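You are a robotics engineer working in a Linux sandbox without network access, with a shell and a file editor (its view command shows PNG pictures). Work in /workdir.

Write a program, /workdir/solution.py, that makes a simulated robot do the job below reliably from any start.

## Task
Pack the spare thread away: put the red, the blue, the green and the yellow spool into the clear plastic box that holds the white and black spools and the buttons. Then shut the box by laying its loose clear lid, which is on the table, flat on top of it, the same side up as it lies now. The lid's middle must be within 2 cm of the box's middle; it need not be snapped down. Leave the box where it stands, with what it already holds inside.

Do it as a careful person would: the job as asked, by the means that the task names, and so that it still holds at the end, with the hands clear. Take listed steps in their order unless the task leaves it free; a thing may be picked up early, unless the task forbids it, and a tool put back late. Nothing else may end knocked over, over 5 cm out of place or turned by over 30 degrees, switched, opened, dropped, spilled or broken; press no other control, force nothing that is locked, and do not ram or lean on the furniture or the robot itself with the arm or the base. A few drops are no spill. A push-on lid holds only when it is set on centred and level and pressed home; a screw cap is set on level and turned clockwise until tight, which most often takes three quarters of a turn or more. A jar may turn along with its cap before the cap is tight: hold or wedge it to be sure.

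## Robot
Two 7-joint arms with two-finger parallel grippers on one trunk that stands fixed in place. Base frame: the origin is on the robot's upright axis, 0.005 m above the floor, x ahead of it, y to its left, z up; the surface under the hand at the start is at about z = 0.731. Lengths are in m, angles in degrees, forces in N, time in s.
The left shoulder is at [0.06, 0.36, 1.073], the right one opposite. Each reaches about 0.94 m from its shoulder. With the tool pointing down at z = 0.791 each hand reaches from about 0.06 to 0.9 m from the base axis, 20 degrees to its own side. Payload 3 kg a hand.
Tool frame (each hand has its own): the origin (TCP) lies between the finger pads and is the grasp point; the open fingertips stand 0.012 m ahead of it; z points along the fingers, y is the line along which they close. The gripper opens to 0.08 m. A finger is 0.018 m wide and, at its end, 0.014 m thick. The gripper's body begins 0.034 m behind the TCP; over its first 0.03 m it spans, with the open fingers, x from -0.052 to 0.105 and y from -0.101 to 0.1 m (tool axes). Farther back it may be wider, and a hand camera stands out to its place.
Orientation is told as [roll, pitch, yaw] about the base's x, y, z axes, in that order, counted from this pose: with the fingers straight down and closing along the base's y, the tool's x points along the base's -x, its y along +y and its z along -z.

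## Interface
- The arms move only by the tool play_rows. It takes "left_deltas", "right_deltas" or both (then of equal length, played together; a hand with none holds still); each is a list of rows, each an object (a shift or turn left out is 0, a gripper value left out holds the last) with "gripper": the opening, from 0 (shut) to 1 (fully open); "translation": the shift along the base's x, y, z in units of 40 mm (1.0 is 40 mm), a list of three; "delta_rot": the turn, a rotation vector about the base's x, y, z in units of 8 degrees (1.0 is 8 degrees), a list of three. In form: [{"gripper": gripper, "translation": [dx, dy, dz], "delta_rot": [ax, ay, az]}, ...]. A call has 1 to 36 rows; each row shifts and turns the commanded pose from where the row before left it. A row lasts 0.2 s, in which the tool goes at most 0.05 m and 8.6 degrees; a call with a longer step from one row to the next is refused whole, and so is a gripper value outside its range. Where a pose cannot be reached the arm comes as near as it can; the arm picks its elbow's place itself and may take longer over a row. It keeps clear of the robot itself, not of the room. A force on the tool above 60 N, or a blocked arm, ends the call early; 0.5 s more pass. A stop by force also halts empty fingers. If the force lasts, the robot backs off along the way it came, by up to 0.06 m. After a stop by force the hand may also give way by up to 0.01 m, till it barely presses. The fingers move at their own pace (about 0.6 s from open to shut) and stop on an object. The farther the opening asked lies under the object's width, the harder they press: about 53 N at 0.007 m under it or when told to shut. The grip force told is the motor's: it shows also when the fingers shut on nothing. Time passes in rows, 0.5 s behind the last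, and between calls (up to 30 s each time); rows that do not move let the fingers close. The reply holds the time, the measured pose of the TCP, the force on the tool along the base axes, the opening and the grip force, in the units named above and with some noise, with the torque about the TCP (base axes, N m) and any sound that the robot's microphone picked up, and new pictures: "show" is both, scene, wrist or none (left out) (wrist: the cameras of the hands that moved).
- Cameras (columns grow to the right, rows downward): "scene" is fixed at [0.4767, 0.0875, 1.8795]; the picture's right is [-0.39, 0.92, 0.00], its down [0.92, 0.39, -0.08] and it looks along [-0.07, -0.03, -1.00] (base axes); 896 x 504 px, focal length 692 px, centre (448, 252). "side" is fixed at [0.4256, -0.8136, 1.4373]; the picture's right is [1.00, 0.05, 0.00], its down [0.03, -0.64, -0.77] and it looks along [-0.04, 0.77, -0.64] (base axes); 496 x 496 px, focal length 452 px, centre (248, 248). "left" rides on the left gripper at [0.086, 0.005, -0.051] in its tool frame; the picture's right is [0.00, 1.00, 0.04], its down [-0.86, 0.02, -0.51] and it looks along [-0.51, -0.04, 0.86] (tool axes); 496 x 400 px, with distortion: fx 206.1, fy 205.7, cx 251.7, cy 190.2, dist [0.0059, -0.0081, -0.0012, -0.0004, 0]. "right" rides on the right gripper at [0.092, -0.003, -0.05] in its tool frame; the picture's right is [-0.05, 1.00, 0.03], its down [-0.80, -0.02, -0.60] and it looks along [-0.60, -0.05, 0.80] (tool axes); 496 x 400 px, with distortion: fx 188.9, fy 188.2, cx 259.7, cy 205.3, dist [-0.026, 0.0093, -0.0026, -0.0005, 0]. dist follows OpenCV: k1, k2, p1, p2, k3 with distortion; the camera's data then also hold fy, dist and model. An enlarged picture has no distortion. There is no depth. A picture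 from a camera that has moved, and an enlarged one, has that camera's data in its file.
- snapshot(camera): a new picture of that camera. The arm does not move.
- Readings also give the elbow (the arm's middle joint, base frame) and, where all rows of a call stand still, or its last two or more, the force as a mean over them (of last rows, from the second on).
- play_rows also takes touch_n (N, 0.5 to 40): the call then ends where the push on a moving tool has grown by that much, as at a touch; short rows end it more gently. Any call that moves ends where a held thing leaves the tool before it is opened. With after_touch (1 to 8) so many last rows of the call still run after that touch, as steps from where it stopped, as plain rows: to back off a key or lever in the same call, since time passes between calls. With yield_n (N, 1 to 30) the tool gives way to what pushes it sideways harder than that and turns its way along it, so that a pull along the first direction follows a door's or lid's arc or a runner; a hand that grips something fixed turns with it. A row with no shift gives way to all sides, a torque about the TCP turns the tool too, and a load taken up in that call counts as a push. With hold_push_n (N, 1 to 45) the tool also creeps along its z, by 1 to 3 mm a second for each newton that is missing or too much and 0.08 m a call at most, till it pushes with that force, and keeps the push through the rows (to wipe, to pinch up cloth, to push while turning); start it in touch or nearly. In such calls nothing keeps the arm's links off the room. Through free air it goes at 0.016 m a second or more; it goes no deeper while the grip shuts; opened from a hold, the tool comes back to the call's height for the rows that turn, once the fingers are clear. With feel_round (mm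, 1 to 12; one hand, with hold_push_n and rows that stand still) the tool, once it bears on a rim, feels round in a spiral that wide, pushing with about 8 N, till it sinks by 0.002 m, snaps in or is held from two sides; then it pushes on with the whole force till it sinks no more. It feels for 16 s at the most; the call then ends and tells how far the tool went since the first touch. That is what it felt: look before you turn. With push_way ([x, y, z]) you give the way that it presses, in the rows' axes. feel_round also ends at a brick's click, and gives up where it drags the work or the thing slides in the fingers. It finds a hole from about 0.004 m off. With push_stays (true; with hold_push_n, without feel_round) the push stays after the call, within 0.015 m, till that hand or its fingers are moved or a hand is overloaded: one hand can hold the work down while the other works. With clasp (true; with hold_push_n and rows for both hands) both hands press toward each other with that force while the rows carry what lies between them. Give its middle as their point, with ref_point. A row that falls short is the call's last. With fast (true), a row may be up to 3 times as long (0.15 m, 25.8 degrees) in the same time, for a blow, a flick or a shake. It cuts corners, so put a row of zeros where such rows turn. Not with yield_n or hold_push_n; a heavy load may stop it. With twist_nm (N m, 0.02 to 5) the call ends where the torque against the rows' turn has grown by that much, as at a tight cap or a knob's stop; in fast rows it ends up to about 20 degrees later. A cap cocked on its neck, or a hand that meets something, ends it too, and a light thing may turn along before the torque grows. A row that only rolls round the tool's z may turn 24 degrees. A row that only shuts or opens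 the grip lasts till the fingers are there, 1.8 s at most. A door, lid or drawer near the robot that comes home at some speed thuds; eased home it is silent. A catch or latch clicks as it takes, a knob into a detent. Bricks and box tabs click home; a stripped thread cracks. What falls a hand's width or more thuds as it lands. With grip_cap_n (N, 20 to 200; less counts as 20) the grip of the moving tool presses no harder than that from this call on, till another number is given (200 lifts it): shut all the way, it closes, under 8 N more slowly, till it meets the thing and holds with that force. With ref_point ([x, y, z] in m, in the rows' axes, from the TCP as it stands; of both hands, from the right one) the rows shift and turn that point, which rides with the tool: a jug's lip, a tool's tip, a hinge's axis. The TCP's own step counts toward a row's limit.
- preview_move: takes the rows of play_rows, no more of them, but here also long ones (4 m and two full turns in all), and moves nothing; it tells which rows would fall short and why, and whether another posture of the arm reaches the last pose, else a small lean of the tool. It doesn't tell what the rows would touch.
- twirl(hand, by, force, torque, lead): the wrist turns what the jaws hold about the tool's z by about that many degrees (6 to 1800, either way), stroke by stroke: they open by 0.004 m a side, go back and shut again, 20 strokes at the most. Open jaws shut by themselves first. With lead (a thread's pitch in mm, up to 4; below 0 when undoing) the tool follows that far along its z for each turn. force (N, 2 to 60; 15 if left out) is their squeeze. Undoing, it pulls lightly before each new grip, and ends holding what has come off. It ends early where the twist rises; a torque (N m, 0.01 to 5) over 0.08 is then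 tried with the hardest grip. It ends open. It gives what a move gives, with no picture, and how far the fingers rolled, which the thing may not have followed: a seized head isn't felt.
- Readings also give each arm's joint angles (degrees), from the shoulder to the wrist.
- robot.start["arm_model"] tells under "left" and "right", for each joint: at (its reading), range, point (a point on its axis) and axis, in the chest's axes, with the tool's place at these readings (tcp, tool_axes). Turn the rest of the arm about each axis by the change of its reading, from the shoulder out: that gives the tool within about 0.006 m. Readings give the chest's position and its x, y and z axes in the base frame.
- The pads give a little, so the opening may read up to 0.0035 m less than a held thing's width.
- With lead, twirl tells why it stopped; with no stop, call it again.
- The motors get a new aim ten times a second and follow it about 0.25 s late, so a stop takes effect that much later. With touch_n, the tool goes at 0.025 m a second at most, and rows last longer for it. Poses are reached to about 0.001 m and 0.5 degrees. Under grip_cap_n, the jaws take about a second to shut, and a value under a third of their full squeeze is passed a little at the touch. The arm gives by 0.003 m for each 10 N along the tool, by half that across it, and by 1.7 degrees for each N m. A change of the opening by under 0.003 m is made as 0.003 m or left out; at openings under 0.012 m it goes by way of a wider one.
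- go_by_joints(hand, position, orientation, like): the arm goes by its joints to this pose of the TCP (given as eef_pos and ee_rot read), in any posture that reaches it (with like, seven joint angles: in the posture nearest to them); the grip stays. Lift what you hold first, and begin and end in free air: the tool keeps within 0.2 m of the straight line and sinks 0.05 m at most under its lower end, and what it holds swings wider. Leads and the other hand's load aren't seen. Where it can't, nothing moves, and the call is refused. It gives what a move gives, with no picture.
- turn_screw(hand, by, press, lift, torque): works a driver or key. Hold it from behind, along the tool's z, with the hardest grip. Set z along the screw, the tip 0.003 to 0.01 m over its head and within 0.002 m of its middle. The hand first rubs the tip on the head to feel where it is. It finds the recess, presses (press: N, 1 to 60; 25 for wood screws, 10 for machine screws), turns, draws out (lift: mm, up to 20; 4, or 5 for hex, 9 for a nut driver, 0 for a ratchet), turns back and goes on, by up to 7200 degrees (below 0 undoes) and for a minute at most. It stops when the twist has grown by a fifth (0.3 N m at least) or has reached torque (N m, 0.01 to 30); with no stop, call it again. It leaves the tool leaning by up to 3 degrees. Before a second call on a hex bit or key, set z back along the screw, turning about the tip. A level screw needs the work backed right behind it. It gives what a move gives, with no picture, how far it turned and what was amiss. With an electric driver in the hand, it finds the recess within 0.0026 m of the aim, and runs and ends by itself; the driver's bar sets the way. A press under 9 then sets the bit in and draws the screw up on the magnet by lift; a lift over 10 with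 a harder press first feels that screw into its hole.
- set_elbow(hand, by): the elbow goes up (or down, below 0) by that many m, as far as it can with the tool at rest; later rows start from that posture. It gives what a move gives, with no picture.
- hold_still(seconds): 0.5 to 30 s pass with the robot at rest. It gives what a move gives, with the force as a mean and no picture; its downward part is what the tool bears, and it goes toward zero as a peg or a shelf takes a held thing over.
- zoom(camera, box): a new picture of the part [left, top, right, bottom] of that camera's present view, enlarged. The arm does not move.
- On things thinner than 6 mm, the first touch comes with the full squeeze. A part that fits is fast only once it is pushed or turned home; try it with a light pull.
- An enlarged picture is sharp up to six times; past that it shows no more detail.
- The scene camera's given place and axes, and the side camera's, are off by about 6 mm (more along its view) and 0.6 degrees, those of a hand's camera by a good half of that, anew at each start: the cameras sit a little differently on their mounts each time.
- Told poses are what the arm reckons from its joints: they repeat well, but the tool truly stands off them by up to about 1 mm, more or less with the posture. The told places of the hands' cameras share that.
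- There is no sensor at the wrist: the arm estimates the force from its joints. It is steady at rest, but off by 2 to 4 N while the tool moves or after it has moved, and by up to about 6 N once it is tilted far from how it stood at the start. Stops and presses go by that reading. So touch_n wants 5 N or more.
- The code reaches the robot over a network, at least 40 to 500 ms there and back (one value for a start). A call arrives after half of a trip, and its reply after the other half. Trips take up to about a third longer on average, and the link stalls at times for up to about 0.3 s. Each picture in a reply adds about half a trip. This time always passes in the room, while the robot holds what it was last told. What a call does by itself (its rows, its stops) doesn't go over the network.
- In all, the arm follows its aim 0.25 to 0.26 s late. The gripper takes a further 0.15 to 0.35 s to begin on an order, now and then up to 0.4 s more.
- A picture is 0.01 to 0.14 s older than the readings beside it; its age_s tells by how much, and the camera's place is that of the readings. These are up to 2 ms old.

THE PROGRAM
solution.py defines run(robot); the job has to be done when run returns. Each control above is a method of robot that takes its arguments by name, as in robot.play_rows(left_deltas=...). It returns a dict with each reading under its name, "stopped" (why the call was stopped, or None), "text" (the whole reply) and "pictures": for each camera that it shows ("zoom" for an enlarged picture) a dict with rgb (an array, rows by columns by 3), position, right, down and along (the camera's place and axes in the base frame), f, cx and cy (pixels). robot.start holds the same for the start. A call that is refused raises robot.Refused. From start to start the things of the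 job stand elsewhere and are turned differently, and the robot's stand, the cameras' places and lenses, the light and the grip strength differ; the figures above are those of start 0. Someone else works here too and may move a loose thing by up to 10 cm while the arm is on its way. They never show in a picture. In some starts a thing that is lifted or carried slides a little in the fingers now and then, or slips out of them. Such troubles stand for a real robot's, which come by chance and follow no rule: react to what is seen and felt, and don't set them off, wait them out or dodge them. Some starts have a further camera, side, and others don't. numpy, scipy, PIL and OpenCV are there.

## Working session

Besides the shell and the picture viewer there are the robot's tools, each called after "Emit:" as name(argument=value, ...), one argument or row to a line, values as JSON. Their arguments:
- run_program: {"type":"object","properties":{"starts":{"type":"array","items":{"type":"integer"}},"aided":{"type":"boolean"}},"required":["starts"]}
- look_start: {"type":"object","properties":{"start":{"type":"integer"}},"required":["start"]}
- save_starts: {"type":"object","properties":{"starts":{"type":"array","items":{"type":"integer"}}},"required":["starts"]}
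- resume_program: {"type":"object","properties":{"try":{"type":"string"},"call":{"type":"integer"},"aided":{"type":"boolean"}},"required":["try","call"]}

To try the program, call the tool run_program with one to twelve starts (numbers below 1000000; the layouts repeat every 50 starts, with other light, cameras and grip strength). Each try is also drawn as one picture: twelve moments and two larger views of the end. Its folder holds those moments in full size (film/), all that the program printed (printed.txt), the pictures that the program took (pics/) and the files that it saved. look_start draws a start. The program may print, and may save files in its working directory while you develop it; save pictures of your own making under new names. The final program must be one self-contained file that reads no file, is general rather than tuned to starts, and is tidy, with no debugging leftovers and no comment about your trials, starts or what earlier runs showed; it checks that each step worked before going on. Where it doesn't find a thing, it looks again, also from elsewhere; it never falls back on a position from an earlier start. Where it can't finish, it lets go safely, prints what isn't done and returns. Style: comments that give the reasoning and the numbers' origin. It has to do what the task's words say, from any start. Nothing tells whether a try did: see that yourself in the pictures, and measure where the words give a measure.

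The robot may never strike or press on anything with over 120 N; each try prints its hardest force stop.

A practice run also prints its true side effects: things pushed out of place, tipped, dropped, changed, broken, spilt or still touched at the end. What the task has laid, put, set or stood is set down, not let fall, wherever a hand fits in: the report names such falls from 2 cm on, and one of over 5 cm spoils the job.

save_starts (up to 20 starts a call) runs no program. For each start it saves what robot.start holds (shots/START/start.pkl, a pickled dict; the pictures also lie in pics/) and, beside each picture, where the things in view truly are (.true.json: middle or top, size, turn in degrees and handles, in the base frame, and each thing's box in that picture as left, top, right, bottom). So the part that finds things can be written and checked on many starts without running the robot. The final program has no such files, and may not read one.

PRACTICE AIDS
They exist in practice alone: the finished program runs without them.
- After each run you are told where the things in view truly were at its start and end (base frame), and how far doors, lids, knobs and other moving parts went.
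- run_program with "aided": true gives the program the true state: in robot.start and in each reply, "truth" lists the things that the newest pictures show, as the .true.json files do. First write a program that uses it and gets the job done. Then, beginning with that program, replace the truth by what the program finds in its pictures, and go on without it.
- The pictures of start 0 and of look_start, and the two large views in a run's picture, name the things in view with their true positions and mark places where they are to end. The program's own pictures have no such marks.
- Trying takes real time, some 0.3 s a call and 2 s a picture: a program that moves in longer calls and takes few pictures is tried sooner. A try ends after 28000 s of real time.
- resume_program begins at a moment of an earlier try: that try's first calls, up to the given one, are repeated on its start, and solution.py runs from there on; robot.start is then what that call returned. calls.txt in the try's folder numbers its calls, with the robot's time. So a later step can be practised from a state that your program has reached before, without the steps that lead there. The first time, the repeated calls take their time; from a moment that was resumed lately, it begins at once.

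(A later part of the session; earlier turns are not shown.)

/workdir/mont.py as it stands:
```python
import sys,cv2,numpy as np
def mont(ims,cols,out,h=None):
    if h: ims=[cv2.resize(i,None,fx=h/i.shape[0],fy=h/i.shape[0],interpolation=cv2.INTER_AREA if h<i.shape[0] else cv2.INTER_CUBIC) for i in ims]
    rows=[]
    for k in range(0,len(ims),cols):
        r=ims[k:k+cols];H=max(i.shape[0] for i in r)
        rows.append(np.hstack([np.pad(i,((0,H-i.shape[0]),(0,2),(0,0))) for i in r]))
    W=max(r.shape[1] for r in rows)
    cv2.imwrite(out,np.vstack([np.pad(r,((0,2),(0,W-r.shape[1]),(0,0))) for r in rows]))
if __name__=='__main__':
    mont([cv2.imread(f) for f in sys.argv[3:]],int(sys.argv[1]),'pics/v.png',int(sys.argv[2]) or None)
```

Emit:
run_program(
  starts=[1044,1032,1021,1018,1043,1036,1006,1013,1027,1049,1031,1046],
)

```text
start 1044: the program ran to its end; ended at 1447 s after 806 calls; force stops 0; side effects: none; picture: runs/038_start1044/film.png
truly, at the start (base frame, m): thread spool middle [0.55, 0.185, 0.767], turned 50.0 degrees; clear sewing box middle [0.63, -0.075, 0.779], turned 70.0 degrees; thread spool middle [0.622, 0.359, 0.767], turned -10.0 degrees; thread spool middle [0.615, 0.317, 0.767], turned -73.0 degrees; thread spool middle [0.69, 0.23, 0.767], turned -145.0 degrees; sewing box lid middle [0.641, -0.41, 0.747], turned -83.0 degrees; scrap circuit board middle [0.784, 0.367, 0.748], turned -76.0 degrees; scrap tray middle [0.797, 0.313, 0.757], turned -76.0 degrees; scrap circuit board middle [0.797, 0.314, 0.748], turned -76.0 degrees; scrap circuit board middle [0.81, 0.262, 0.748], turned -76.0 degrees; thread spool middle [0.611, -0.068, 0.771], turned 70.0 degrees; thread spool middle [0.649, -0.122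, 0.771], turned 70.0 degrees; coat button middle [0.631, -0.029, 0.748], turned 70.0 degrees; coat button middle [0.672, -0.043, 0.748], turned 70.0 degrees
truly, at the end (base frame, m): thread spool middle [0.55, 0.185, 0.767], turned 50.0 degrees; clear sewing box middle [0.63, -0.075, 0.779], turned 70.0 degrees; thread spool middle [0.657, -0.025, 0.771], turned -40.0 degrees; thread spool middle [0.597, -0.115, 0.771], turned -73.0 degrees; thread spool middle [0.65, -0.062, 0.771], turned -96.0 degrees; sewing box lid middle [0.641, -0.41, 0.747], turned -83.0 degrees; pen middle [0.18, 0.844, 0.931], turned -6.0 degrees; repair ticket middle [0.014, 0.801, 0.926], turned 7.0 degrees
truly, parts that move: kitchen scale tare button slides from 0 (shut) to 2 (open) mm: -0 at the start, -0 to -0 on the way, -0 at the end
Looking again: the red spool doesn't stay in place
Looking again: the red spool doesn't stay in place
Looking again: the red spool doesn't stay in place
Looking again: the red spool doesn't stay in place
Looking again: the red spool doesn't stay in place
Looking again: the red spool doesn't stay in place
Looking again: the red spool doesn't stay in place
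Looking again: the red spool doesn't stay in place
Looking again: the red spool doesn't stay in place
Looking again: the red spool doesn't stay in place
Looking again: the red spool doesn't stay in place
Looking again: the red spool doesn't stay in place
Not done: these spools aren't in the box: red. The box is still open.

start 1032: the program ran to its end; ended at 431 s after 225 calls; force stops 0; side effects: none; picture: runs/038_start1032/film.png
truly, at the start (base frame, m): thread spool middle [0.474, 0.449, 0.832], turned -163.0 degrees; clear sewing box middle [0.548, -0.08, 0.847], turned 81.0 degrees; thread spool middle [0.515, 0.102, 0.832], turned -38.0 degrees; thread spool middle [0.623, 0.444, 0.832], turned 39.0 degrees; thread spool middle [0.579, 0.246, 0.832], turned -112.0 degrees; sewing box lid middle [0.556, -0.466, 0.812], turned -85.0 degrees; thread spool middle [0.578, -0.128, 0.837], turned 81.0 degrees; thread spool middle [0.527, -0.077, 0.837], turned 81.0 degrees; small steel dish middle [0.834, -0.152, 0.822], turned -89.0 degrees; coat button middle [0.587, -0.038, 0.813], turned 81.0 degrees; coat button middle [0.593, -0.003, 0.813], turned 81.0 degrees; cleaning brush middle [0.836, -0.06, 0.816], turned 20.0 degrees; coat button middle [0.54, -0.03, 0.813], turned 81.0 degrees; black test lead plug middle [0.852, -0.361, 0.847], turned -85.0 degrees; coat button middle [0.545, 0.004, 0.813], turned 81.0 degrees; lid middle [0.995, -0.111, 0.934], turned -76.0 degrees
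truly, at the end (base frame, m): thread spool middle [0.524, -0.159, 0.837], turned 137.0 degrees; clear sewing box middle [0.548, -0.081, 0.847], turned 81.0 degrees; thread spool middle [0.521, -0.123, 0.837], turned -48.0 degrees; thread spool middle [0.565, -0.089, 0.837], turned 29.0 degrees; thread spool middle [0.509, -0.016, 0.837], turned -73.0 degrees; sewing box lid middle [0.546, -0.08, 0.89], turned -98.0 degrees
truly, parts that move: multimeter dial turns from 0 (shut) to 100 (open) degrees: 0 at the start, 0 to 0 on the way, 0 at the end; kitchen scale tare button slides from 0 (shut) to 2 (open) mm: -0 at the start, -0 to -0 on the way, -0 at the end

start 1021: the program ran to its end; ended at 1190 s after 573 calls; force stops 1, the hardest at 60 N; side effects: sewing box/cap was dropped, not set down; sewing box lid was let fall 8 cm into its place; picture: runs/038_start1021/film.png
truly, at the start (base frame, m): thread spool middle [0.412, 0.357, 0.76], turned -101.0 degrees; clear sewing box middle [0.51, -0.098, 0.772], turned -85.0 degrees; thread spool middle [0.432, 0.144, 0.76], turned 29.0 degrees; thread spool middle [0.408, 0.241, 0.76], turned 119.0 degrees; thread spool middle [0.561, 0.39, 0.76], turned -114.0 degrees; sewing box lid middle [0.42, -0.393, 0.74], turned -92.0 degrees; lid middle [0.894, -0.129, 0.85], turned -89.0 degrees; thread spool middle [0.53, -0.096, 0.763], turned -85.0 degrees; small steel dish middle [0.752, -0.139, 0.749], turned -105.0 degrees; cleaning brush middle [0.708, -0.046, 0.743], turned 8.0 degrees; coat button middle [0.528, -0.14, 0.741], turned -85.0 degrees; coat button middle [0.531, -0.172, 0.741], turned -85.0 degrees; cross-head screwdriver middle [0.748, 0.002, 0.741], turned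 -2.0 degrees; black test lead plug middle [0.699, -0.33, 0.772], turned -92.0 degrees; thread spool middle [0.473, -0.062, 0.763], turned -85.0 degrees; scrap tray middle [0.688, 0.32, 0.75], turned -86.0 degrees
truly, at the end (base frame, m): thread spool middle [0.47, -0.112, 0.763], turned -63.0 degrees; clear sewing box middle [0.512, -0.093, 0.772], turned -86.0 degrees; thread spool middle [0.55, -0.043, 0.763], turned -61.0 degrees; thread spool middle [0.515, -0.031, 0.763], turned 90.0 degrees; thread spool middle [0.56, -0.14, 0.763], turned -74.0 degrees; sewing box lid middle [0.489, -0.286, 0.778], turned -93.0 degrees
truly, parts that move: multimeter dial turns from 0 (shut) to 100 (open) degrees: 0 at the start, 0 to 0 on the way, 0 at the end; kitchen scale tare button slides from 0 (shut) to 2 (open) mm: -0 at the start, -0 to -0 on the way, -0 at the end
Looking again: the lid slipped
Looking again: the lid slipped
Looking again: the lid slipped
Looking again: the lid slipped
Looking again: a move was stopped: stopped in row 31 (right hand): the force on the tool passed its limit at 60 N (the readings are from after the stop); the commanded pose is now the measured one
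Looking again: the lid slipped
Looking again: sliding doesn't bring the lid where both hands get at it
Looking again: sliding doesn't bring the lid where both hands get at it
Not done: the spools are in the box, but the lid doesn't lie on it as it should.

start 1018: the program ran to its end; ended at 837 s after 382 calls; force stops 0; side effects: none; picture: runs/038_start1018/film.png
truly, at the start (base frame, m): thread spool middle [0.53, 0.124, 0.823], turned 70.0 degrees; clear sewing box middle [0.673, 0.082, 0.834], turned -87.0 degrees; thread spool middle [0.546, 0.388, 0.823], turned -172.0 degrees; thread spool middle [0.561, 0.446, 0.823], turned 27.0 degrees; thread spool middle [0.662, 0.378, 0.823], turned -68.0 degrees; sewing box lid middle [0.581, -0.441, 0.8], turned -87.0 degrees; coat button middle [0.645, 0.0, 0.801], turned -87.0 degrees; coat button middle [0.692, 0.002, 0.801], turned -87.0 degrees; thread spool middle [0.693, 0.083, 0.828], turned -87.0 degrees; coat button middle [0.643, 0.034, 0.801], turned -87.0 degrees; coat button middle [0.69, 0.036, 0.801], turned -87.0 degrees; thread spool middle [0.634, 0.122, 0.828], turned -87.0 degrees; cross-head screwdriver middle [0.866, 0.004, 0.801], turned 12.0 degrees; small steel dish middle [0.89, -0.15, 0.81], turned -62.0 degrees; star screwdriver middle [0.893, 0.039, 0.801], turned 4.0 degrees; cleaning brush middle [0.907, -0.048, 0.804], turned 35.0 degrees
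truly, at the end (base frame, m): thread spool middle [0.718, 0.134, 0.828], turned 70.0 degrees; clear sewing box middle [0.673, 0.082, 0.834], turned -87.0 degrees; thread spool middle [0.681, 0.146, 0.828], turned 131.0 degrees; thread spool middle [0.72, 0.031, 0.828], turned 59.0 degrees; thread spool middle [0.645, 0.067, 0.828], turned -47.0 degrees; sewing box lid middle [0.653, -0.062, 0.858], turned -92.0 degrees
truly, parts that move: multimeter dial turns from 0 (shut) to 100 (open) degrees: 0 at the start, 0 to 0 on the way, 0 at the end; kitchen scale tare button slides from 0 (shut) to 2 (open) mm: -0 at the start, -0 to -0 on the way, -0 at the end
Looking again: the lid slipped
Looking again: sliding doesn't bring the lid where both hands get at it
Looking again: sliding doesn't bring the lid where both hands get at it
Looking again: sliding doesn't bring the lid where both hands get at it
Looking again: sliding doesn't bring the lid where both hands get at it
Looking again: sliding doesn't bring the lid where both hands get at it
Looking again: sliding doesn't bring the lid where both hands get at it
Looking again: sliding doesn't bring the lid where both hands get at it
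Not done: the spools are in the box, but the lid doesn't lie on it as it should.

start 1043: the program ran to its end; ended at 413 s after 238 calls; force stops 0; side effects: none; picture: runs/038_start1043/film.png
truly, at the start (base frame, m): thread spool middle [0.512, 0.171, 0.809], turned -148.0 degrees; clear sewing box middle [0.531, -0.051, 0.823], turned 177.0 degrees; thread spool middle [0.62, 0.265, 0.809], turned 168.0 degrees; thread spool middle [0.612, 0.399, 0.809], turned 150.0 degrees; thread spool middle [0.619, 0.35, 0.809], turned -8.0 degrees; sewing box lid middle [0.497, -0.455, 0.789], turned -92.0 degrees; thread spool middle [0.53, -0.072, 0.813], turned 177.0 degrees; thread spool middle [0.574, -0.017, 0.813], turned 177.0 degrees; coat button middle [0.484, -0.065, 0.79], turned 177.0 degrees; cleaning brush middle [0.792, -0.127, 0.793], turned 32.0 degrees; coat button middle [0.486, -0.018, 0.79], turned 177.0 degrees; coat button middle [0.45, -0.063, 0.79], turned 177.0 degrees; cross-head screwdriver middle [0.825, -0.043, 0.79], turned 5.0 degrees; coat button middle [0.452, -0.017, 0.79], turned 177.0 degrees; small steel dish middle [0.843, -0.187, 0.799], turned -119.0 degrees; star screwdriver middle [0.82, -0.001, 0.79], turned -1.0 degrees
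truly, at the end (base frame, m): thread spool middle [0.515, -0.038, 0.813], turned -145.0 degrees; clear sewing box middle [0.532, -0.051, 0.823], turned 177.0 degrees; thread spool middle [0.583, -0.099, 0.813], turned 138.0 degrees; thread spool middle [0.61, -0.064, 0.813], turned -180.0 degrees; thread spool middle [0.518, -0.005, 0.813], turned -58.0 degrees; sewing box lid middle [0.532, -0.051, 0.863], turned -3.0 degrees
truly, parts that move: multimeter dial turns from 0 (shut) to 100 (open) degrees: 0 at the start, 0 to 0 on the way, 0 at the end; kitchen scale tare button slides from 0 (shut) to 2 (open) mm: -0 at the start, -0 to -0 on the way, -0 at the end

start 1036: the program ran to its end; ended at 414 s after 222 calls; force stops 0; side effects: none; picture: runs/038_start1036/film.png
truly, at the start (base frame, m): thread spool middle [0.297, 0.31, 0.826], turned 27.0 degrees; clear sewing box middle [0.449, 0.011, 0.839], turned -126.0 degrees; thread spool middle [0.373, 0.342, 0.826], turned -133.0 degrees; thread spool middle [0.434, 0.467, 0.826], turned -88.0 degrees; thread spool middle [0.374, 0.41, 0.826], turned 45.0 degrees; sewing box lid middle [0.399, -0.382, 0.804], turned -86.0 degrees; thread spool middle [0.466, -0.002, 0.83], turned -126.0 degrees; thread spool middle [0.443, 0.067, 0.83], turned -126.0 degrees; coat button middle [0.434, -0.037, 0.805], turned -126.0 degrees; coat button middle [0.395, -0.01, 0.805], turned -126.0 degrees; coat button middle [0.414, -0.066, 0.805], turned -126.0 degrees; coat button middle [0.375, -0.038, 0.805], turned -126.0 degrees; cross-head screwdriver middle [0.685, 0.084, 0.805], turned 2.0 degrees; scrap tray middle [0.626, 0.434, 0.815], turned -100.0 degrees; scrap circuit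 board middle [0.626, 0.435, 0.805], turned -100.0 degrees; scrap circuit board middle [0.636, 0.494, 0.805], turned -100.0 degrees
truly, at the end (base frame, m): thread spool middle [0.497, 0.064, 0.83], turned -52.0 degrees; clear sewing box middle [0.447, 0.012, 0.839], turned -126.0 degrees; thread spool middle [0.427, 0.024, 0.83], turned -137.0 degrees; thread spool middle [0.517, 0.028, 0.83], turned -88.0 degrees; thread spool middle [0.458, -0.057, 0.83], turned 35.0 degrees; sewing box lid middle [0.447, 0.012, 0.88], turned -126.0 degrees
truly, parts that move: kitchen scale tare button slides from 0 (shut) to 2 (open) mm: -0 at the start, -0 to -0 on the way, -0 at the end; multimeter dial turns from 0 (shut) to 100 (open) degrees: 0 at the start, 0 to 0 on the way, 0 at the end

start 1006: the program ran to its end; ended at 486 s after 258 calls; force stops 0; side effects: none; picture: runs/038_start1006/film.png
truly, at the start (base frame, m): thread spool middle [0.445, 0.387, 0.814], turned 133.0 degrees; clear sewing box middle [0.408, -0.016, 0.827], turned -122.0 degrees; thread spool middle [0.39, 0.492, 0.814], turned -162.0 degrees; thread spool middle [0.374, 0.257, 0.814], turned 41.0 degrees; thread spool middle [0.528, 0.24, 0.814], turned -7.0 degrees; sewing box lid middle [0.34, -0.333, 0.793], turned -94.0 degrees; thread spool middle [0.426, -0.026, 0.818], turned -122.0 degrees; thread spool middle [0.4, 0.038, 0.818], turned -122.0 degrees; cross-head screwdriver middle [0.643, 0.072, 0.794], turned -8.0 degrees; coat button middle [0.397, -0.063, 0.794], turned -122.0 degrees; coat button middle [0.379, -0.092, 0.794], turned -122.0 degrees; coat button middle [0.358, -0.039, 0.794], turned -122.0 degrees; small steel dish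 middle [0.684, -0.079, 0.803], turned -83.0 degrees; star screwdriver middle [0.679, 0.108, 0.794], turned -3.0 degrees; scrap circuit board middle [0.621, 0.349, 0.794], turned -119.0 degrees; coat button middle [0.34, -0.067, 0.794], turned -122.0 degrees
truly, at the end (base frame, m): thread spool middle [0.476, 0.004, 0.818], turned 142.0 degrees; clear sewing box middle [0.408, -0.016, 0.827], turned -122.0 degrees; thread spool middle [0.399, -0.002, 0.818], turned 158.0 degrees; thread spool middle [0.456, 0.045, 0.818], turned -18.0 degrees; thread spool middle [0.422, -0.085, 0.818], turned 13.0 degrees; sewing box lid middle [0.408, -0.016, 0.867], turned -122.0 degrees
truly, parts that move: kitchen scale tare button slides from 0 (shut) to 2 (open) mm: -0 at the start, -0 to -0 on the way, -0 at the end; multimeter dial turns from 0 (shut) to 100 (open) degrees: 0 at the start, 0 to 0 on the way, 0 at the end; soldering station switch turns from 0 (shut) to 16 (open) degrees: -0 at the start, -0 to -0 on the way, -0 at the end

start 1013: the program ran to its end; ended at 382 s after 222 calls; force stops 0; side effects: none; picture: runs/038_start1013/film.png
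truly, at the start (base frame, m): thread spool middle [0.387, 0.162, 0.755], turned -50.0 degrees; clear sewing box middle [0.51, 0.213, 0.768], turned 86.0 degrees; thread spool middle [0.399, 0.508, 0.755], turned 63.0 degrees; thread spool middle [0.379, 0.311, 0.755], turned 104.0 degrees; thread spool middle [0.477, 0.505, 0.755], turned -155.0 degrees; sewing box lid middle [0.427, -0.301, 0.736], turned -85.0 degrees; thread spool middle [0.541, 0.172, 0.759], turned 86.0 degrees; cleaning brush middle [0.673, 0.061, 0.74], turned 22.0 degrees; cross-head screwdriver middle [0.674, 0.115, 0.737], turned 19.0 degrees; thread spool middle [0.49, 0.214, 0.759], turned 86.0 degrees; star screwdriver middle [0.685, 0.158, 0.737], turned 6.0 degrees; small steel dish middle [0.719, -0.004, 0.746], turned -78.0 degrees; flat screwdriver middle [0.692, 0.187, 0.737], turned 5.0 degrees; coat button middle [0.542, 0.255, 0.737], turned 86.0 degrees; coat button middle [0.498, 0.258, 0.737], turned 86.0 degrees; lid middle [0.863, 0.047, 0.847], turned -43.0 degrees
truly, at the end (base frame, m): thread spool middle [0.469, 0.256, 0.759], turned -61.0 degrees; clear sewing box middle [0.51, 0.214, 0.768], turned 87.0 degrees; thread spool middle [0.536, 0.227, 0.759], turned 53.0 degrees; thread spool middle [0.504, 0.145, 0.759], turned 5.0 degrees; thread spool middle [0.493, 0.178, 0.759], turned 177.0 degrees; sewing box lid middle [0.51, 0.215, 0.806], turned -94.0 degrees
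truly, parts that move: multimeter dial turns from 0 (shut) to 100 (open) degrees: 0 at the start, 0 to 0 on the way, 0 at the end; soldering station switch turns from 0 (shut) to 16 (open) degrees: -0 at the start, -0 to -0 on the way, -0 at the end; kitchen scale tare button slides from 0 (shut) to 2 (open) mm: -0 at the start, -0 to -0 on the way, -0 at the end

start 1027: the program ran to its end; ended at 394 s after 220 calls; force stops 0; side effects: none; picture: runs/038_start1027/film.png
truly, at the start (base frame, m): thread spool middle [0.606, 0.316, 0.733], turned -176.0 degrees; clear sewing box middle [0.554, 0.025, 0.744], turned 99.0 degrees; thread spool middle [0.475, 0.214, 0.733], turned -129.0 degrees; thread spool middle [0.428, 0.262, 0.733], turned -39.0 degrees; thread spool middle [0.568, 0.533, 0.733], turned -56.0 degrees; sewing box lid middle [0.462, -0.26, 0.713], turned -87.0 degrees; thread spool middle [0.592, -0.007, 0.737], turned 99.0 degrees; thread spool middle [0.536, 0.022, 0.737], turned 99.0 degrees; black test lead plug middle [0.723, -0.176, 0.744], turned -87.0 degrees; coat button middle [0.534, 0.064, 0.714], turned 99.0 degrees; red test lead plug middle [0.724, -0.206, 0.744], turned -87.0 degrees; coat button middle [0.575, 0.07, 0.714], turned 99.0 degrees; coat button middle [0.529, 0.094, 0.714], turned 99.0 degrees; coat button middle [0.57, 0.101, 0.714], turned 99.0 degrees; small steel dish middle [0.728, 0.015, 0.722], turned -70.0 degrees; multimeter dial middle [0.773, -0.189, 0.74], turned to 0.0 degrees (shut 0.0, open 100.0)
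truly, at the end (base frame, m): thread spool middle [0.552, 0.08, 0.737], turned -176.0 degrees; clear sewing box middle [0.556, 0.025, 0.744], turned 99.0 degrees; thread spool middle [0.519, -0.023, 0.737], turned -50.0 degrees; thread spool middle [0.558, -0.045, 0.737], turned -68.0 degrees; thread spool middle [0.573, 0.025, 0.737], turned -55.0 degrees; sewing box lid middle [0.556, 0.025, 0.779], turned -81.0 degrees
truly, parts that move: multimeter dial turns from 0 (shut) to 100 (open) degrees: 0 at the start, 0 to 0 on the way, 0 at the end; kitchen scale tare button slides from 0 (shut) to 2 (open) mm: -0 at the start, -0 to -0 on the way, -0 at the end

start 1049: the program ran to its end; ended at 436 s after 223 calls; force stops 0; side effects: none; picture: runs/038_start1049/film.png
truly, at the start (base frame, m): thread spool middle [0.408, 0.529, 0.747], turned 151.0 degrees; clear sewing box middle [0.492, 0.12, 0.761], turned 172.0 degrees; thread spool middle [0.413, 0.366, 0.747], turned 175.0 degrees; thread spool middle [0.508, 0.487, 0.747], turned -174.0 degrees; thread spool middle [0.588, 0.504, 0.747], turned 132.0 degrees; sewing box lid middle [0.427, -0.278, 0.729], turned -90.0 degrees; thread spool middle [0.489, 0.101, 0.751], turned 172.0 degrees; coat button middle [0.417, 0.116, 0.73], turned 172.0 degrees; coat button middle [0.448, 0.112, 0.73], turned 172.0 degrees; coat button middle [0.423, 0.158, 0.73], turned 172.0 degrees; coat button middle [0.453, 0.154, 0.73], turned 172.0 degrees; thread spool middle [0.534, 0.148, 0.751], turned 172.0 degrees; star screwdriver middle [0.709, 0.147, 0.73], turned 1.0 degrees; cleaning brush middle [0.717, 0.059, 0.733], turned 0.0 degrees; flat screwdriver middle [0.708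, 0.174, 0.73], turned 4.0 degrees
truly, at the end (base frame, m): thread spool middle [0.557, 0.112, 0.751], turned 151.0 degrees; clear sewing box middle [0.492, 0.121, 0.761], turned 172.0 degrees; thread spool middle [0.476, 0.136, 0.751], turned 174.0 degrees; thread spool middle [0.53, 0.072, 0.751], turned 125.0 degrees; thread spool middle [0.482, 0.166, 0.751], turned 61.0 degrees; sewing box lid middle [0.492, 0.121, 0.797], turned -8.0 degrees
truly, parts that move: multimeter dial turns from 0 (shut) to 100 (open) degrees: 0 at the start, 0 to 0 on the way, 0 at the end; soldering station switch turns from 0 (shut) to 16 (open) degrees: -0 at the start, -0 to -0 on the way, -0 at the end; kitchen scale tare button slides from 0 (shut) to 2 (open) mm: -0 at the start, -0 to -0 on the way, -0 at the end

start 1031: the program ran to its end; ended at 505 s after 264 calls; force stops 0; side effects: none; picture: runs/038_start1031/film.png
truly, at the start (base frame, m): thread spool middle [0.384, 0.095, 0.823], turned 100.0 degrees; clear sewing box middle [0.546, -0.065, 0.834], turned 109.0 degrees; thread spool middle [0.543, 0.291, 0.823], turned -103.0 degrees; thread spool middle [0.608, 0.332, 0.823], turned -38.0 degrees; thread spool middle [0.383, 0.291, 0.823], turned 56.0 degrees; sewing box lid middle [0.469, -0.438, 0.8], turned -86.0 degrees; thread spool middle [0.594, -0.093, 0.827], turned 109.0 degrees; thread spool middle [0.526, -0.072, 0.827], turned 109.0 degrees; coat button middle [0.516, -0.026, 0.801], turned 109.0 degrees; coat button middle [0.561, -0.011, 0.801], turned 109.0 degrees; small steel dish middle [0.751, -0.125, 0.81], turned -73.0 degrees; coat button middle [0.505, 0.006, 0.801], turned 109.0 degrees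; black test lead plug middle [0.758, -0.34, 0.834], turned -86.0 degrees; coat button middle [0.55, 0.021, 0.801], turned 109.0 degrees; red test lead plug middle [0.761, -0.373, 0.834], turned -86.0 degrees; cleaning brush middle [0.765, -0.05, 0.804], turned 4.0 degrees
truly, at the end (base frame, m): thread spool middle [0.515, -0.122, 0.827], turned 30.0 degrees; clear sewing box middle [0.545, -0.064, 0.834], turned 109.0 degrees; thread spool middle [0.534, -0.004, 0.827], turned -104.0 degrees; thread spool middle [0.568, -0.057, 0.827], turned -6.0 degrees; thread spool middle [0.559, -0.139, 0.827], turned 46.0 degrees; sewing box lid middle [0.545, -0.063, 0.873], turned -71.0 degrees
truly, parts that move: kitchen scale tare button slides from 0 (shut) to 2 (open) mm: -0 at the start, -0 to -0 on the way, -0 at the end; multimeter dial turns from 0 (shut) to 100 (open) degrees: 0 at the start, 0 to 0 on the way, 0 at the end
Looking again: the red spool isn't where it was seen

start 1046: the program ran to its end; ended at 464 s after 244 calls; force stops 0; side effects: none; picture: runs/038_start1046/film.png
truly, at the start (base frame, m): thread spool middle [0.393, 0.188, 0.748], turned 5.0 degrees; clear sewing box middle [0.411, -0.019, 0.759], turned 77.0 degrees; thread spool middle [0.457, 0.373, 0.748], turned 70.0 degrees; thread spool middle [0.35, 0.364, 0.748], turned 64.0 degrees; thread spool middle [0.375, 0.322, 0.748], turned 100.0 degrees; sewing box lid middle [0.424, -0.443, 0.728], turned -85.0 degrees; thread spool middle [0.435, -0.064, 0.752], turned 77.0 degrees; thread spool middle [0.393, -0.015, 0.752], turned 77.0 degrees; coat button middle [0.449, 0.016, 0.729], turned 77.0 degrees; coat button middle [0.407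, 0.026, 0.729], turned 77.0 degrees; coat button middle [0.456, 0.047, 0.729], turned 77.0 degrees; coat button middle [0.414, 0.056, 0.729], turned 77.0 degrees; cross-head screwdriver middle [0.688, -0.031, 0.728], turned 8.0 degrees; cleaning brush middle [0.693, -0.082, 0.731], turned 5.0 degrees; flat screwdriver middle [0.676, 0.032, 0.728], turned 9.0 degrees; small steel dish middle [0.699, -0.152, 0.737], turned -86.0 degrees
truly, at the end (base frame, m): thread spool middle [0.431, 0.036, 0.752], turned 4.0 degrees; clear sewing box middle [0.411, -0.019, 0.759], turned 77.0 degrees; thread spool middle [0.379, 0.02, 0.752], turned 88.0 degrees; thread spool middle [0.385, -0.089, 0.752], turned 5.0 degrees; thread spool middle [0.427, -0.03, 0.752], turned 120.0 degrees; sewing box lid middle [0.411, -0.019, 0.796], turned -103.0 degrees; pen middle [-0.028, 0.837, 0.909], turned 13.0 degrees
truly, parts that move: kitchen scale tare button slides from 0 (shut) to 2 (open) mm: -0 at the start, -0 to -0 on the way, -0 at the end; sim card drawer slides from 0 (shut) to 95 (open) mm: 0 at the start, 0 to 0 on the way, 0 at the end; multimeter dial turns from 0 (shut) to 100 (open) degrees: 0 at the start, 0 to 0 on the way, 0 at the end
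```

View /workdir/runs/038_start1044/film.png

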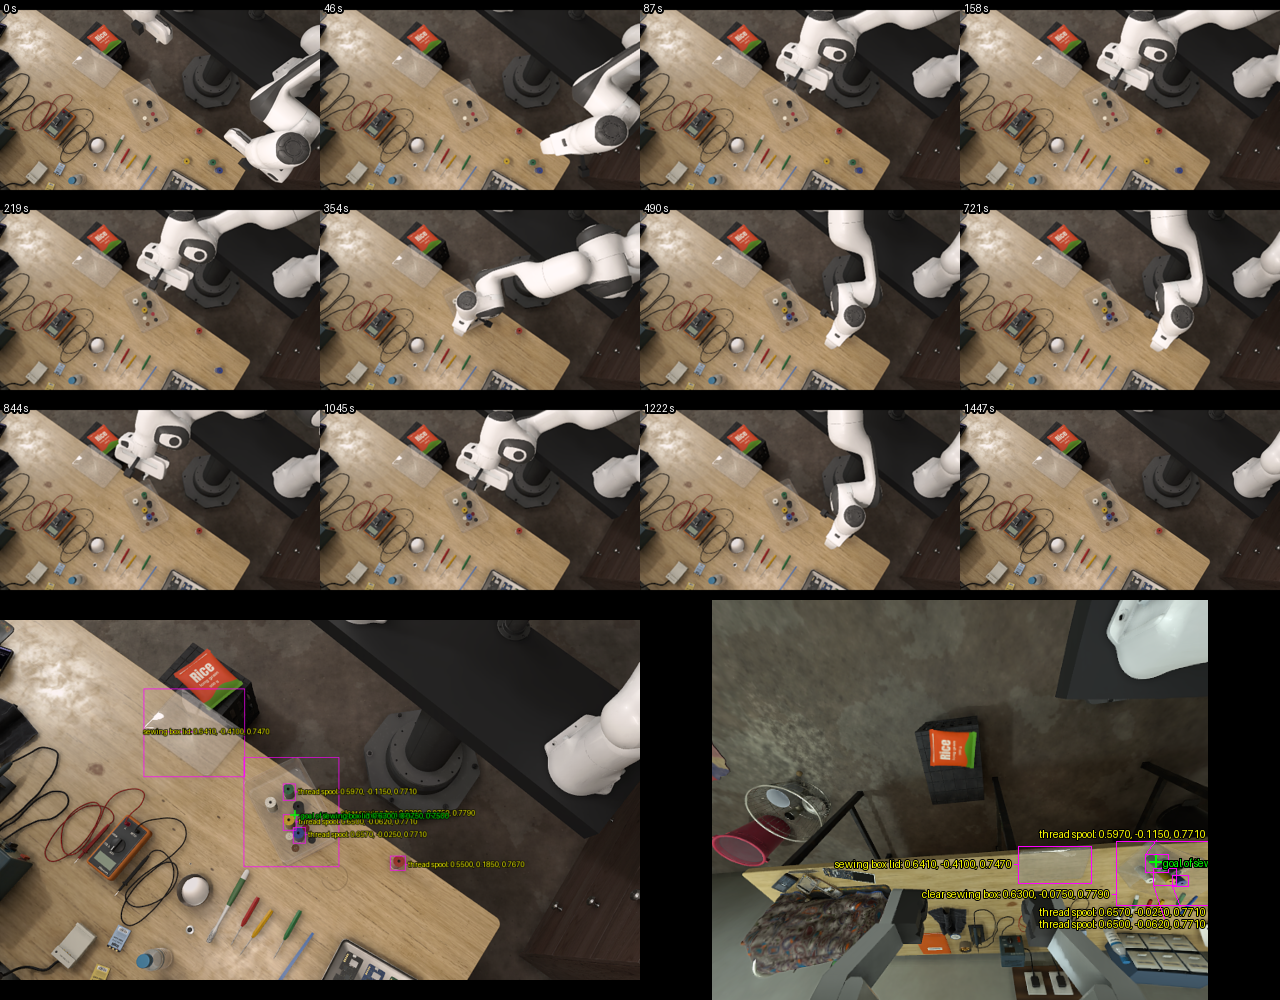

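View /workdir/runs/038_start1021/film.png

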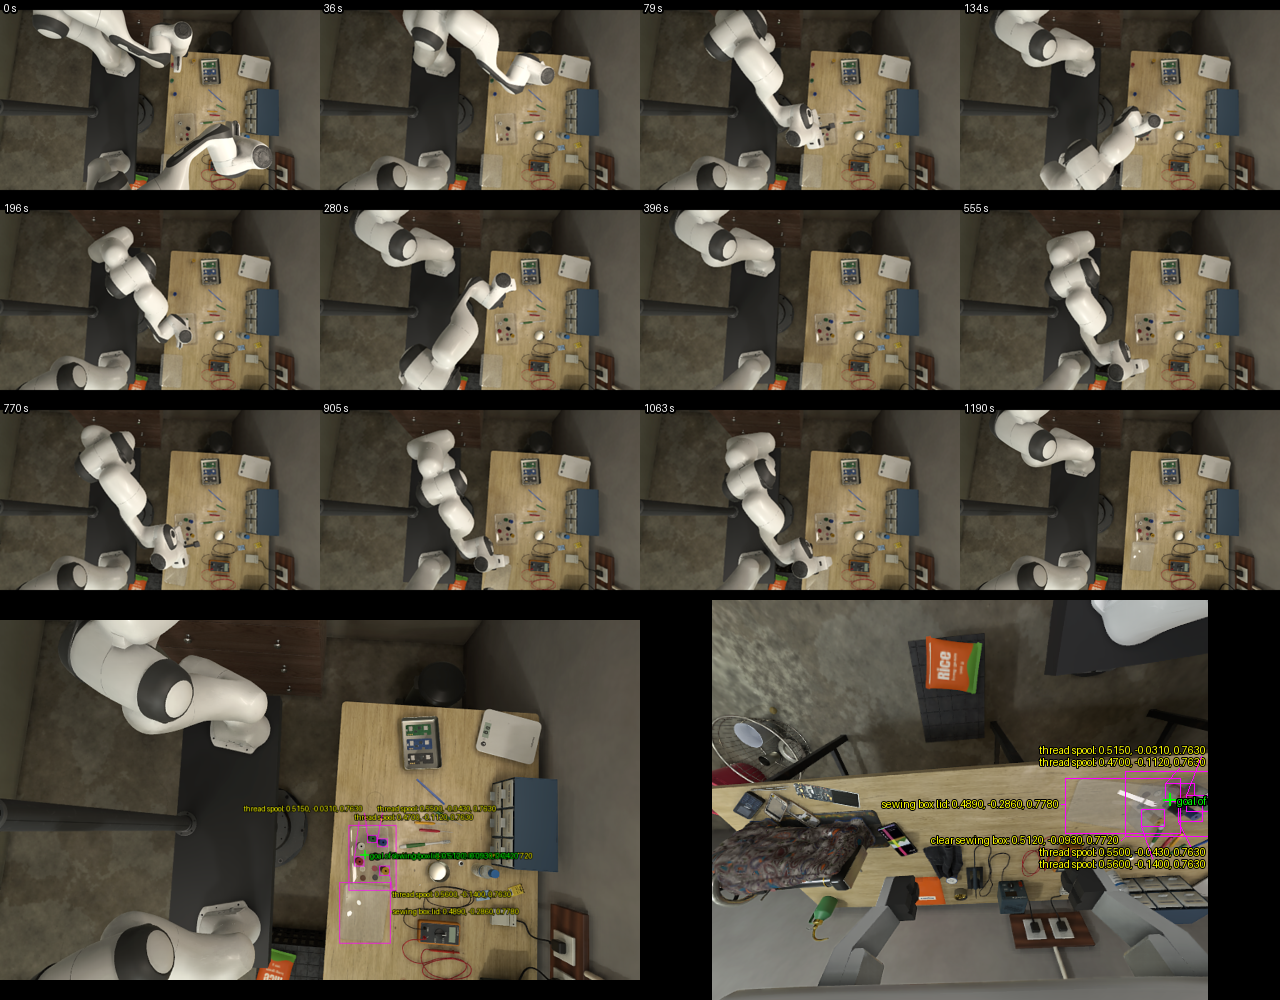

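View /workdir/runs/038_start1018/film.png

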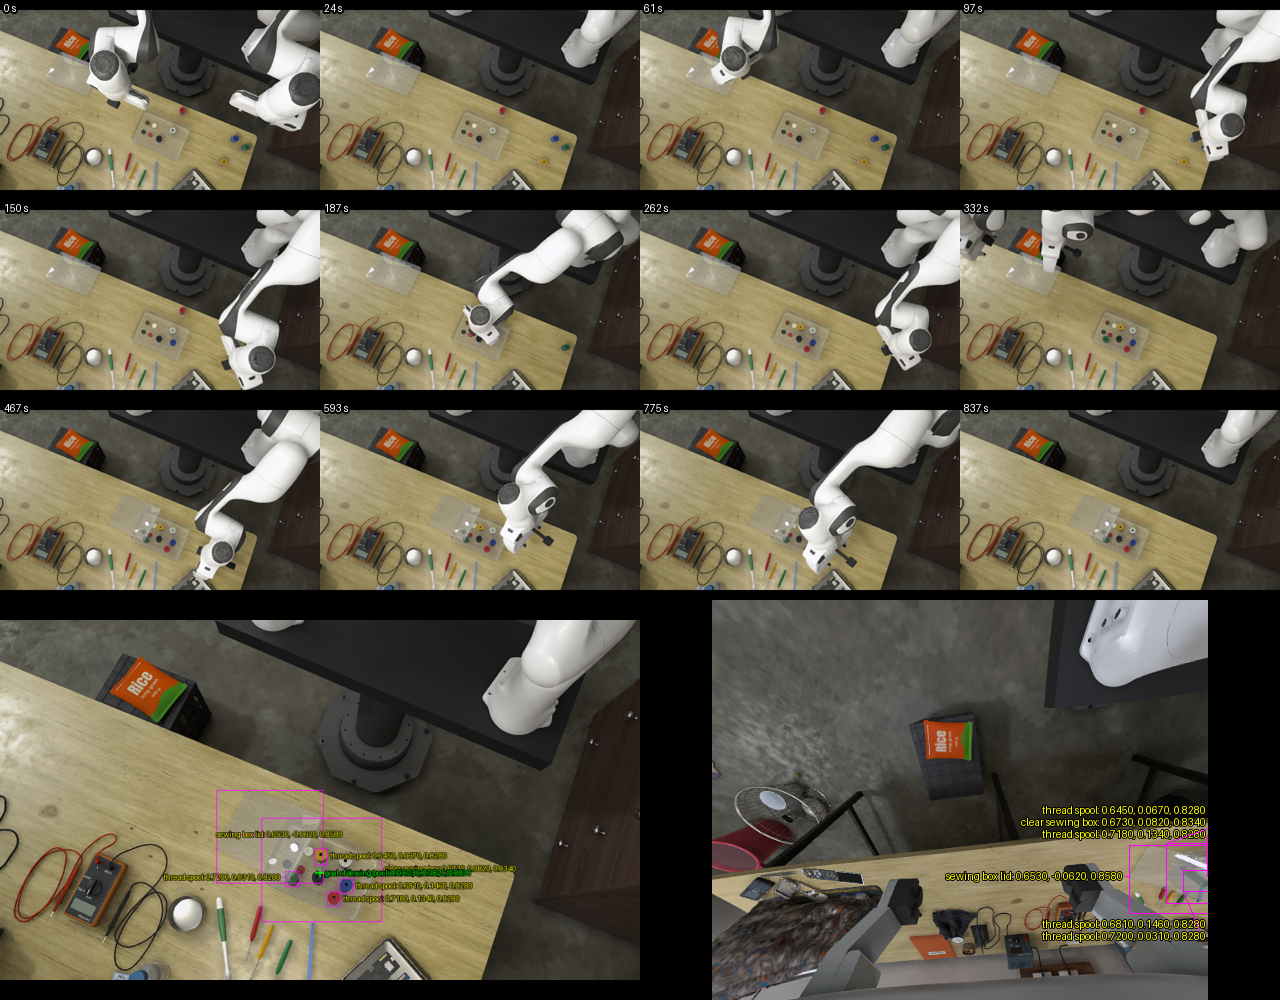

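```bash
cd /workdir && ls runs/038_start1044 && ls runs/038_start1044/pics | wc -l && head -c 1500 runs/038_start1044/calls.txt; echo; cat dev.py; cat hook_far.py; cat hook_lidonly.py; cat showlog.py
```

```text
calls.txt
film
film.png
pics
printed.txt
solution.py
430
1 2.7 s go_by_joints
2 6.0 s go_by_joints
3 6.5 s zoom
4 9.8 s go_by_joints
5 11.3 s hold_still
6 11.7 s zoom
7 15.8 s go_by_joints
8 17.2 s hold_still
9 17.6 s zoom
10 21.6 s go_by_joints
11 24.7 s go_by_joints
12 25.1 s zoom
13 25.7 s zoom
14 26.4 s zoom
15 29.8 s go_by_joints
16 31.1 s hold_still
17 31.5 s zoom
18 34.2 s go_by_joints
19 35.6 s hold_still
20 36.0 s zoom
21 39.5 s go_by_joints
22 40.9 s hold_still
23 41.3 s zoom
24 44.5 s go_by_joints
25 45.9 s hold_still
26 46.4 s zoom
27 49.6 s go_by_joints
28 53.5 s go_by_joints
29 54.8 s hold_still
30 55.2 s zoom
31 58.6 s go_by_joints
32 60.0 s hold_still
33 60.4 s zoom
34 64.0 s go_by_joints
35 65.4 s hold_still
36 65.8 s zoom
37 69.1 s go_by_joints
38 70.5 s hold_still
39 70.9 s zoom
40 74.3 s go_by_joints
41 78.0 s zoom
42 86.9 s go_by_joints
43 88.2 s hold_still
44 88.7 s zoom
45 91.3 s go_by_joints
46 92.8 s hold_still
47 93.2 s zoom
48 100.8 s go_by_joints
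49 101.3 s zoom
50 102.2 s zoom
51 105.8 s go_by_joints
52 107.3 s play_rows
53 110.5 s play_rows
54 111.7 s play_rows
55 113.1 s hold_still
56 113.5 s zoom
57 115.5 s play_rows
58 116.8 s hold_still
59 117.3 s zoom
60 118.7 s play_rows
61 126.8 s play_rows
62 127.9 s play_rows
63 130.1 s play_rows
64 132.5 s play_rows
65 136.4 s play_rows
66 137.8 s hold_still
67 138.2 s zoom
68 142.9 s play_rows
69 148.9 s play_rows
70 150.3 s play_rows
71 152.5 s play_rows
72 154.4 s play_rows
73 157.5 s go_by_joints
74 158.9 s hold_still
75 159.3 s zoom
76 161.3 s go_by_join


# ======================= development only
import pickle as _pk, time as _tm, traceback as _tb, sys as _sys
_run=run
_LOG=[];_T={}
def _r(v,n=3): return np.round(np.asarray(v,float),n).tolist()
class _Spy:
    def __init__(s,r):
        s.r=r;s.start=r.start;s.Refused=r.Refused;s.out=open('log.txt','w');s.clock=0;s.n=0;s.truth=r.start.get('truth',[]);s.last={}
    def p(s,*a): print(f'{s.n}|{s.clock}',*a,file=s.out,flush=True)
    def __getattr__(s,name):
        def f(**k):
            s.n+=1
            rep=getattr(s.r,name)(**k);s.clock=rep.get('clock',s.clock)
            if rep.get('stopped'): s.p('STOP',name,rep['stopped'][:100])
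            for l in rep['text'].split('\n'):
                if 'reach' in l or 'sound' in l or 'heard' in l: s.p('TEXT',l[:200])
            if name=='zoom':
                fr=_sys._getframe(2);tag=fr.f_code.co_name
                while tag in('overhead_views','lookouts','<listcomp>','box_views'): fr=fr.f_back;tag=fr.f_code.co_name
                s.truth=rep.get('truth',[])
                pic=dict(rep['pictures']['zoom']);pic['rgb']=cv2.imencode('.png',pic['rgb'])[1]
                _LOG.append(dict(cam=k['camera'],tag=tag,pic=pic,truth=s.truth,n=s.n))
            return rep
        return f
def run(robot):
    spy=_Spy(robot);G=globals();J={}
    def tru(n): return [t for t in spy.truth if t['name']==n]
    def serr(s):
        if s is None: return None
        t=tru('clear sewing box' if s.shape is BOX else 'sewing box lid')
        if not t: return _r([*s.centre,s.yaw,s.size],4)
        t=t[0];return 'err',_r(np.r_[(s.centre-t['centre'][:2])*1000,(s.yaw-t['yaw']+90)%180-90,(s.size-t['size'][0])*1000],1)
    def sp(S):
        T=np.array([t['centre'][:2] for t in tru('thread spool')]).reshape(-1,2)
        return ' '.join(f"{(s.colour or '-')[0]}{'' if s.axis is None else 'L%d'%s.axis}({s.xy[0]:.3f},{s.xy[1]:.3f})"+(f"e{length(T-s.xy).min()*1000:.0f}" if len(T) else '') for s in S)
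    def wrap(o,n,fn):
        f=G[n] if o is None else getattr(o,n)
        def g(*a,**k):
            r=f(*a,**k);spy.p(f'[{len(_LOG)-1}]',n,*fn(r,*a));return r
        if o is None: G[n]=g
        else: setattr(o,n,g)
    def hs(a,h): return h[0],_r(a.pose(h).place,4),a.state[h+'_force'],a.gap(h)
    wrap(Job,'__init__',lambda r,j,_:[J.update(j=j)])
    wrap(None,'rough_table_height',lambda r,*a:[_r(r)])
    wrap(None,'calibrate',lambda r,*a:[_r(r[0],4),r[1]])
    wrap(Job,'find_lid',lambda r,*a:[serr(r)])
    wrap(Job,'inspect_box',lambda r,j,g:[r,serr(j.room.box),sp(j.room.inside),_r(j.room.spool_height or 0,4),[t['size'][2] for t in tru('thread spool')][:1],len(j.room.litter),[t['foot_top_z'] for t in tru('clear sewing box')]])
    wrap(Job,'note_spools',lambda r,*a:[sp(r)])
    wrap(Room,'best_grip',lambda r,m,s:[sp([s]),r[0],_r(r[1].place),round(yaw_of(r[1])),_r(r[1].axes[2,2],2),'clear',_r(m.clearance(r[1],r[2]+.022,[o for o in m.outside if o.colour!=s.colour])),_r(posture(r[0],r[1]),2)])
    def spotinfo(r,m,h,g,rad,op):
        P=finger_points(op);xy=(P@r.axes.T+r.place)[:,:2]
        return [_r(r.place),round(yaw_of(r)),'own,wall,fing,litter',_r([min([m.from_spool(s,r.place[:2]) for s in m.inside])-rad,-m.box.distance(xy).max(),min([m.from_spool(s,xy[P[:,2]>-.01]).min() for s in m.inside]),length(m.litter-r.place[:2]).min(initial=1)-rad])]
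    wrap(Room,'best_spot',spotinfo)
    wrap(Room,'best_push',lambda r,m,l:[_r(m.clasp_fault(l)),r and (r[0],_r(r[1].place),_r(r[2].place-r[1].place),_r(r[1].axes[2,2],2),_r(m.fault(r[0],r[1])))])
    wrap(Room,'lid_path',lambda r,m,l:[_r(l.centre),_r(r[4].centre),_r(r[-1].centre),round(r[-1].yaw-l.yaw),_r(max(strain(h,p) for at in r for h,p in clasp_poses(at,is_far(l),0).items())),'fault',_r(m.clasp_fault(l)),'far',is_far(l)])
    wrap(Arms,'feel',lambda r,a,h,g,*_:[h[0],_r((a.pose(h).place-g.place)*1000,1),a.state[h+'_force'],a.gap(h)])
    wrap(Job,'box_in_place',lambda r,*a:[r])
    wrap(Job,'squeeze',lambda r,j,l,i:[_r(r,1),*[_r(j.arms.force(h)-i[h],0) for h in HANDS]])
    wrap(None,'lid_around',lambda r,b,*a:[serr(r),r and _r([*(r.centre-b.centre)*1000,r.yaw-b.yaw],1)])
    _bo=best_outlines
    def bo(*a):
        r=list(islice(_bo(*a),5));spy.p('outlines',[round(float(m),2) for m,_ in r[:3]],r and serr(r[0][1]));return iter(r)
    G['best_outlines']=bo
    #HOOK
    t0=_tm.process_time()
    try: _run(spy)
    except Exception: print(_tb.format_exc()[-350:])
    finally:
        spy.p('END cpu',round(_tm.process_time()-t0))
        _pk.dump(dict(log=_LOG,mounts=J['j'].arms.mounts,table=J['j'].room.table),open('log.pkl','wb'))
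    Room.missing=lambda m:[]
    _in=Job.__init__
    def init(j,r):
        _in(j,r);next(j.survey_x)
        if tru('clear sewing box')[0]['centre'][0]<.55: next(j.survey_x)
    Job.__init__=init
    def lidinfo(r,j,l,i):
        a=j.arms;T=spy.r.snapshot(camera='right')['truth'];t=[t for t in T if t['name']=='sewing box lid'];R=turn('z',l.yaw)
        return ['INFO',t and (_r((t[0]['centre']-at_height(l.centre,l.foot+.0045))@R*1000,0),round((t[0]['yaw']-l.yaw+90)%180-90,1),t[0]['tilt'])]+[(_r((a.pose(h).place-a.aim[h].place)@R*1000,1),_r(Rotation.from_matrix(a.pose(h).axes@a.aim[h].axes.T).as_rotvec(degrees=True)@R,1)) for h in HANDS]
    wrap(Job,'squeeze',lidinfo)
    Room.missing=lambda m:[]
import sys,pickle
from mont import *
L=pickle.load(open(sys.argv[1]+'/log.pkl','rb'))['log']
if len(sys.argv)==2: print(' '.join(f"{i}:{l['cam'][0]}-{l['tag']}" for i,l in enumerate(L)))
else: mont([cv2.imdecode(L[int(i)]['pic']['rgb'],1)[...,::-1] for i in sys.argv[4:]],int(sys.argv[2]),'pics/v.png',int(sys.argv[3]) or None)
```

```bash
cd /workdir && ls runs/038_start1044/pics | grep png | sed -n 30,70p | tr '\n' ' '; cat mont.py; ls runs/038_start1044/pics | head -8; cat runs/038_start1044/pics/$(ls runs/038_start1044/pics | grep json | sed -n 50p)
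```

```text
111_zoom.png 121_zoom.png 131_zoom.png 134_zoom.png 142_zoom.png 145_zoom.png 153_zoom.png 161_zoom.png 164_zoom.png 172_zoom.png 175_zoom.png 179_zoom.png 182_zoom.png 184_zoom.png 185_zoom.png 192_zoom.png 195_zoom.png 204_zoom.png 213_zoom.png 216_zoom.png 224_zoom.png 227_zoom.png 235_zoom.png 242_zoom.png 245_zoom.png 253_zoom.png 256_zoom.png 259_zoom.png 263_zoom.png 265_zoom.png 266_zoom.png 267_zoom.png 270_zoom.png 273_zoom.png 278_zoom.png 281_zoom.png 287_zoom.png 290_zoom.png 298_zoom.png 305_zoom.png 308_zoom.png import sys,cv2,numpy as np
def mont(ims,cols,out,h=None):
    if h: ims=[cv2.resize(i,None,fx=h/i.shape[0],fy=h/i.shape[0],interpolation=cv2.INTER_AREA if h<i.shape[0] else cv2.INTER_CUBIC) for i in ims]
    rows=[]
    for k in range(0,len(ims),cols):
        r=ims[k:k+cols];H=max(i.shape[0] for i in r)
        rows.append(np.hstack([np.pad(i,((0,H-i.shape[0]),(0,2),(0,0))) for i in r]))
    W=max(r.shape[1] for r in rows)
    cv2.imwrite(out,np.vstack([np.pad(r,((0,2),(0,W-r.shape[1]),(0,0))) for r in rows]))
if __name__=='__main__':
    mont([cv2.imread(f) for f in sys.argv[3:]],int(sys.argv[1]),'pics/v.png',int(sys.argv[2]) or None)
000_left.json
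000_left.png
000_right.json
000_right.png
000_scene.json
000_scene.png
000_side.json
000_side.png
{"position": [0.5609, 0.0957, 0.9365], "right": [-0.9968, -0.078, -0.0172], "down": [-0.0743, 0.8268, 0.5575], "along": [-0.0293, 0.557, -0.83], "f": 511.3, "cx": 226.2, "cy": 288.4, "age_s": 0.045}
```

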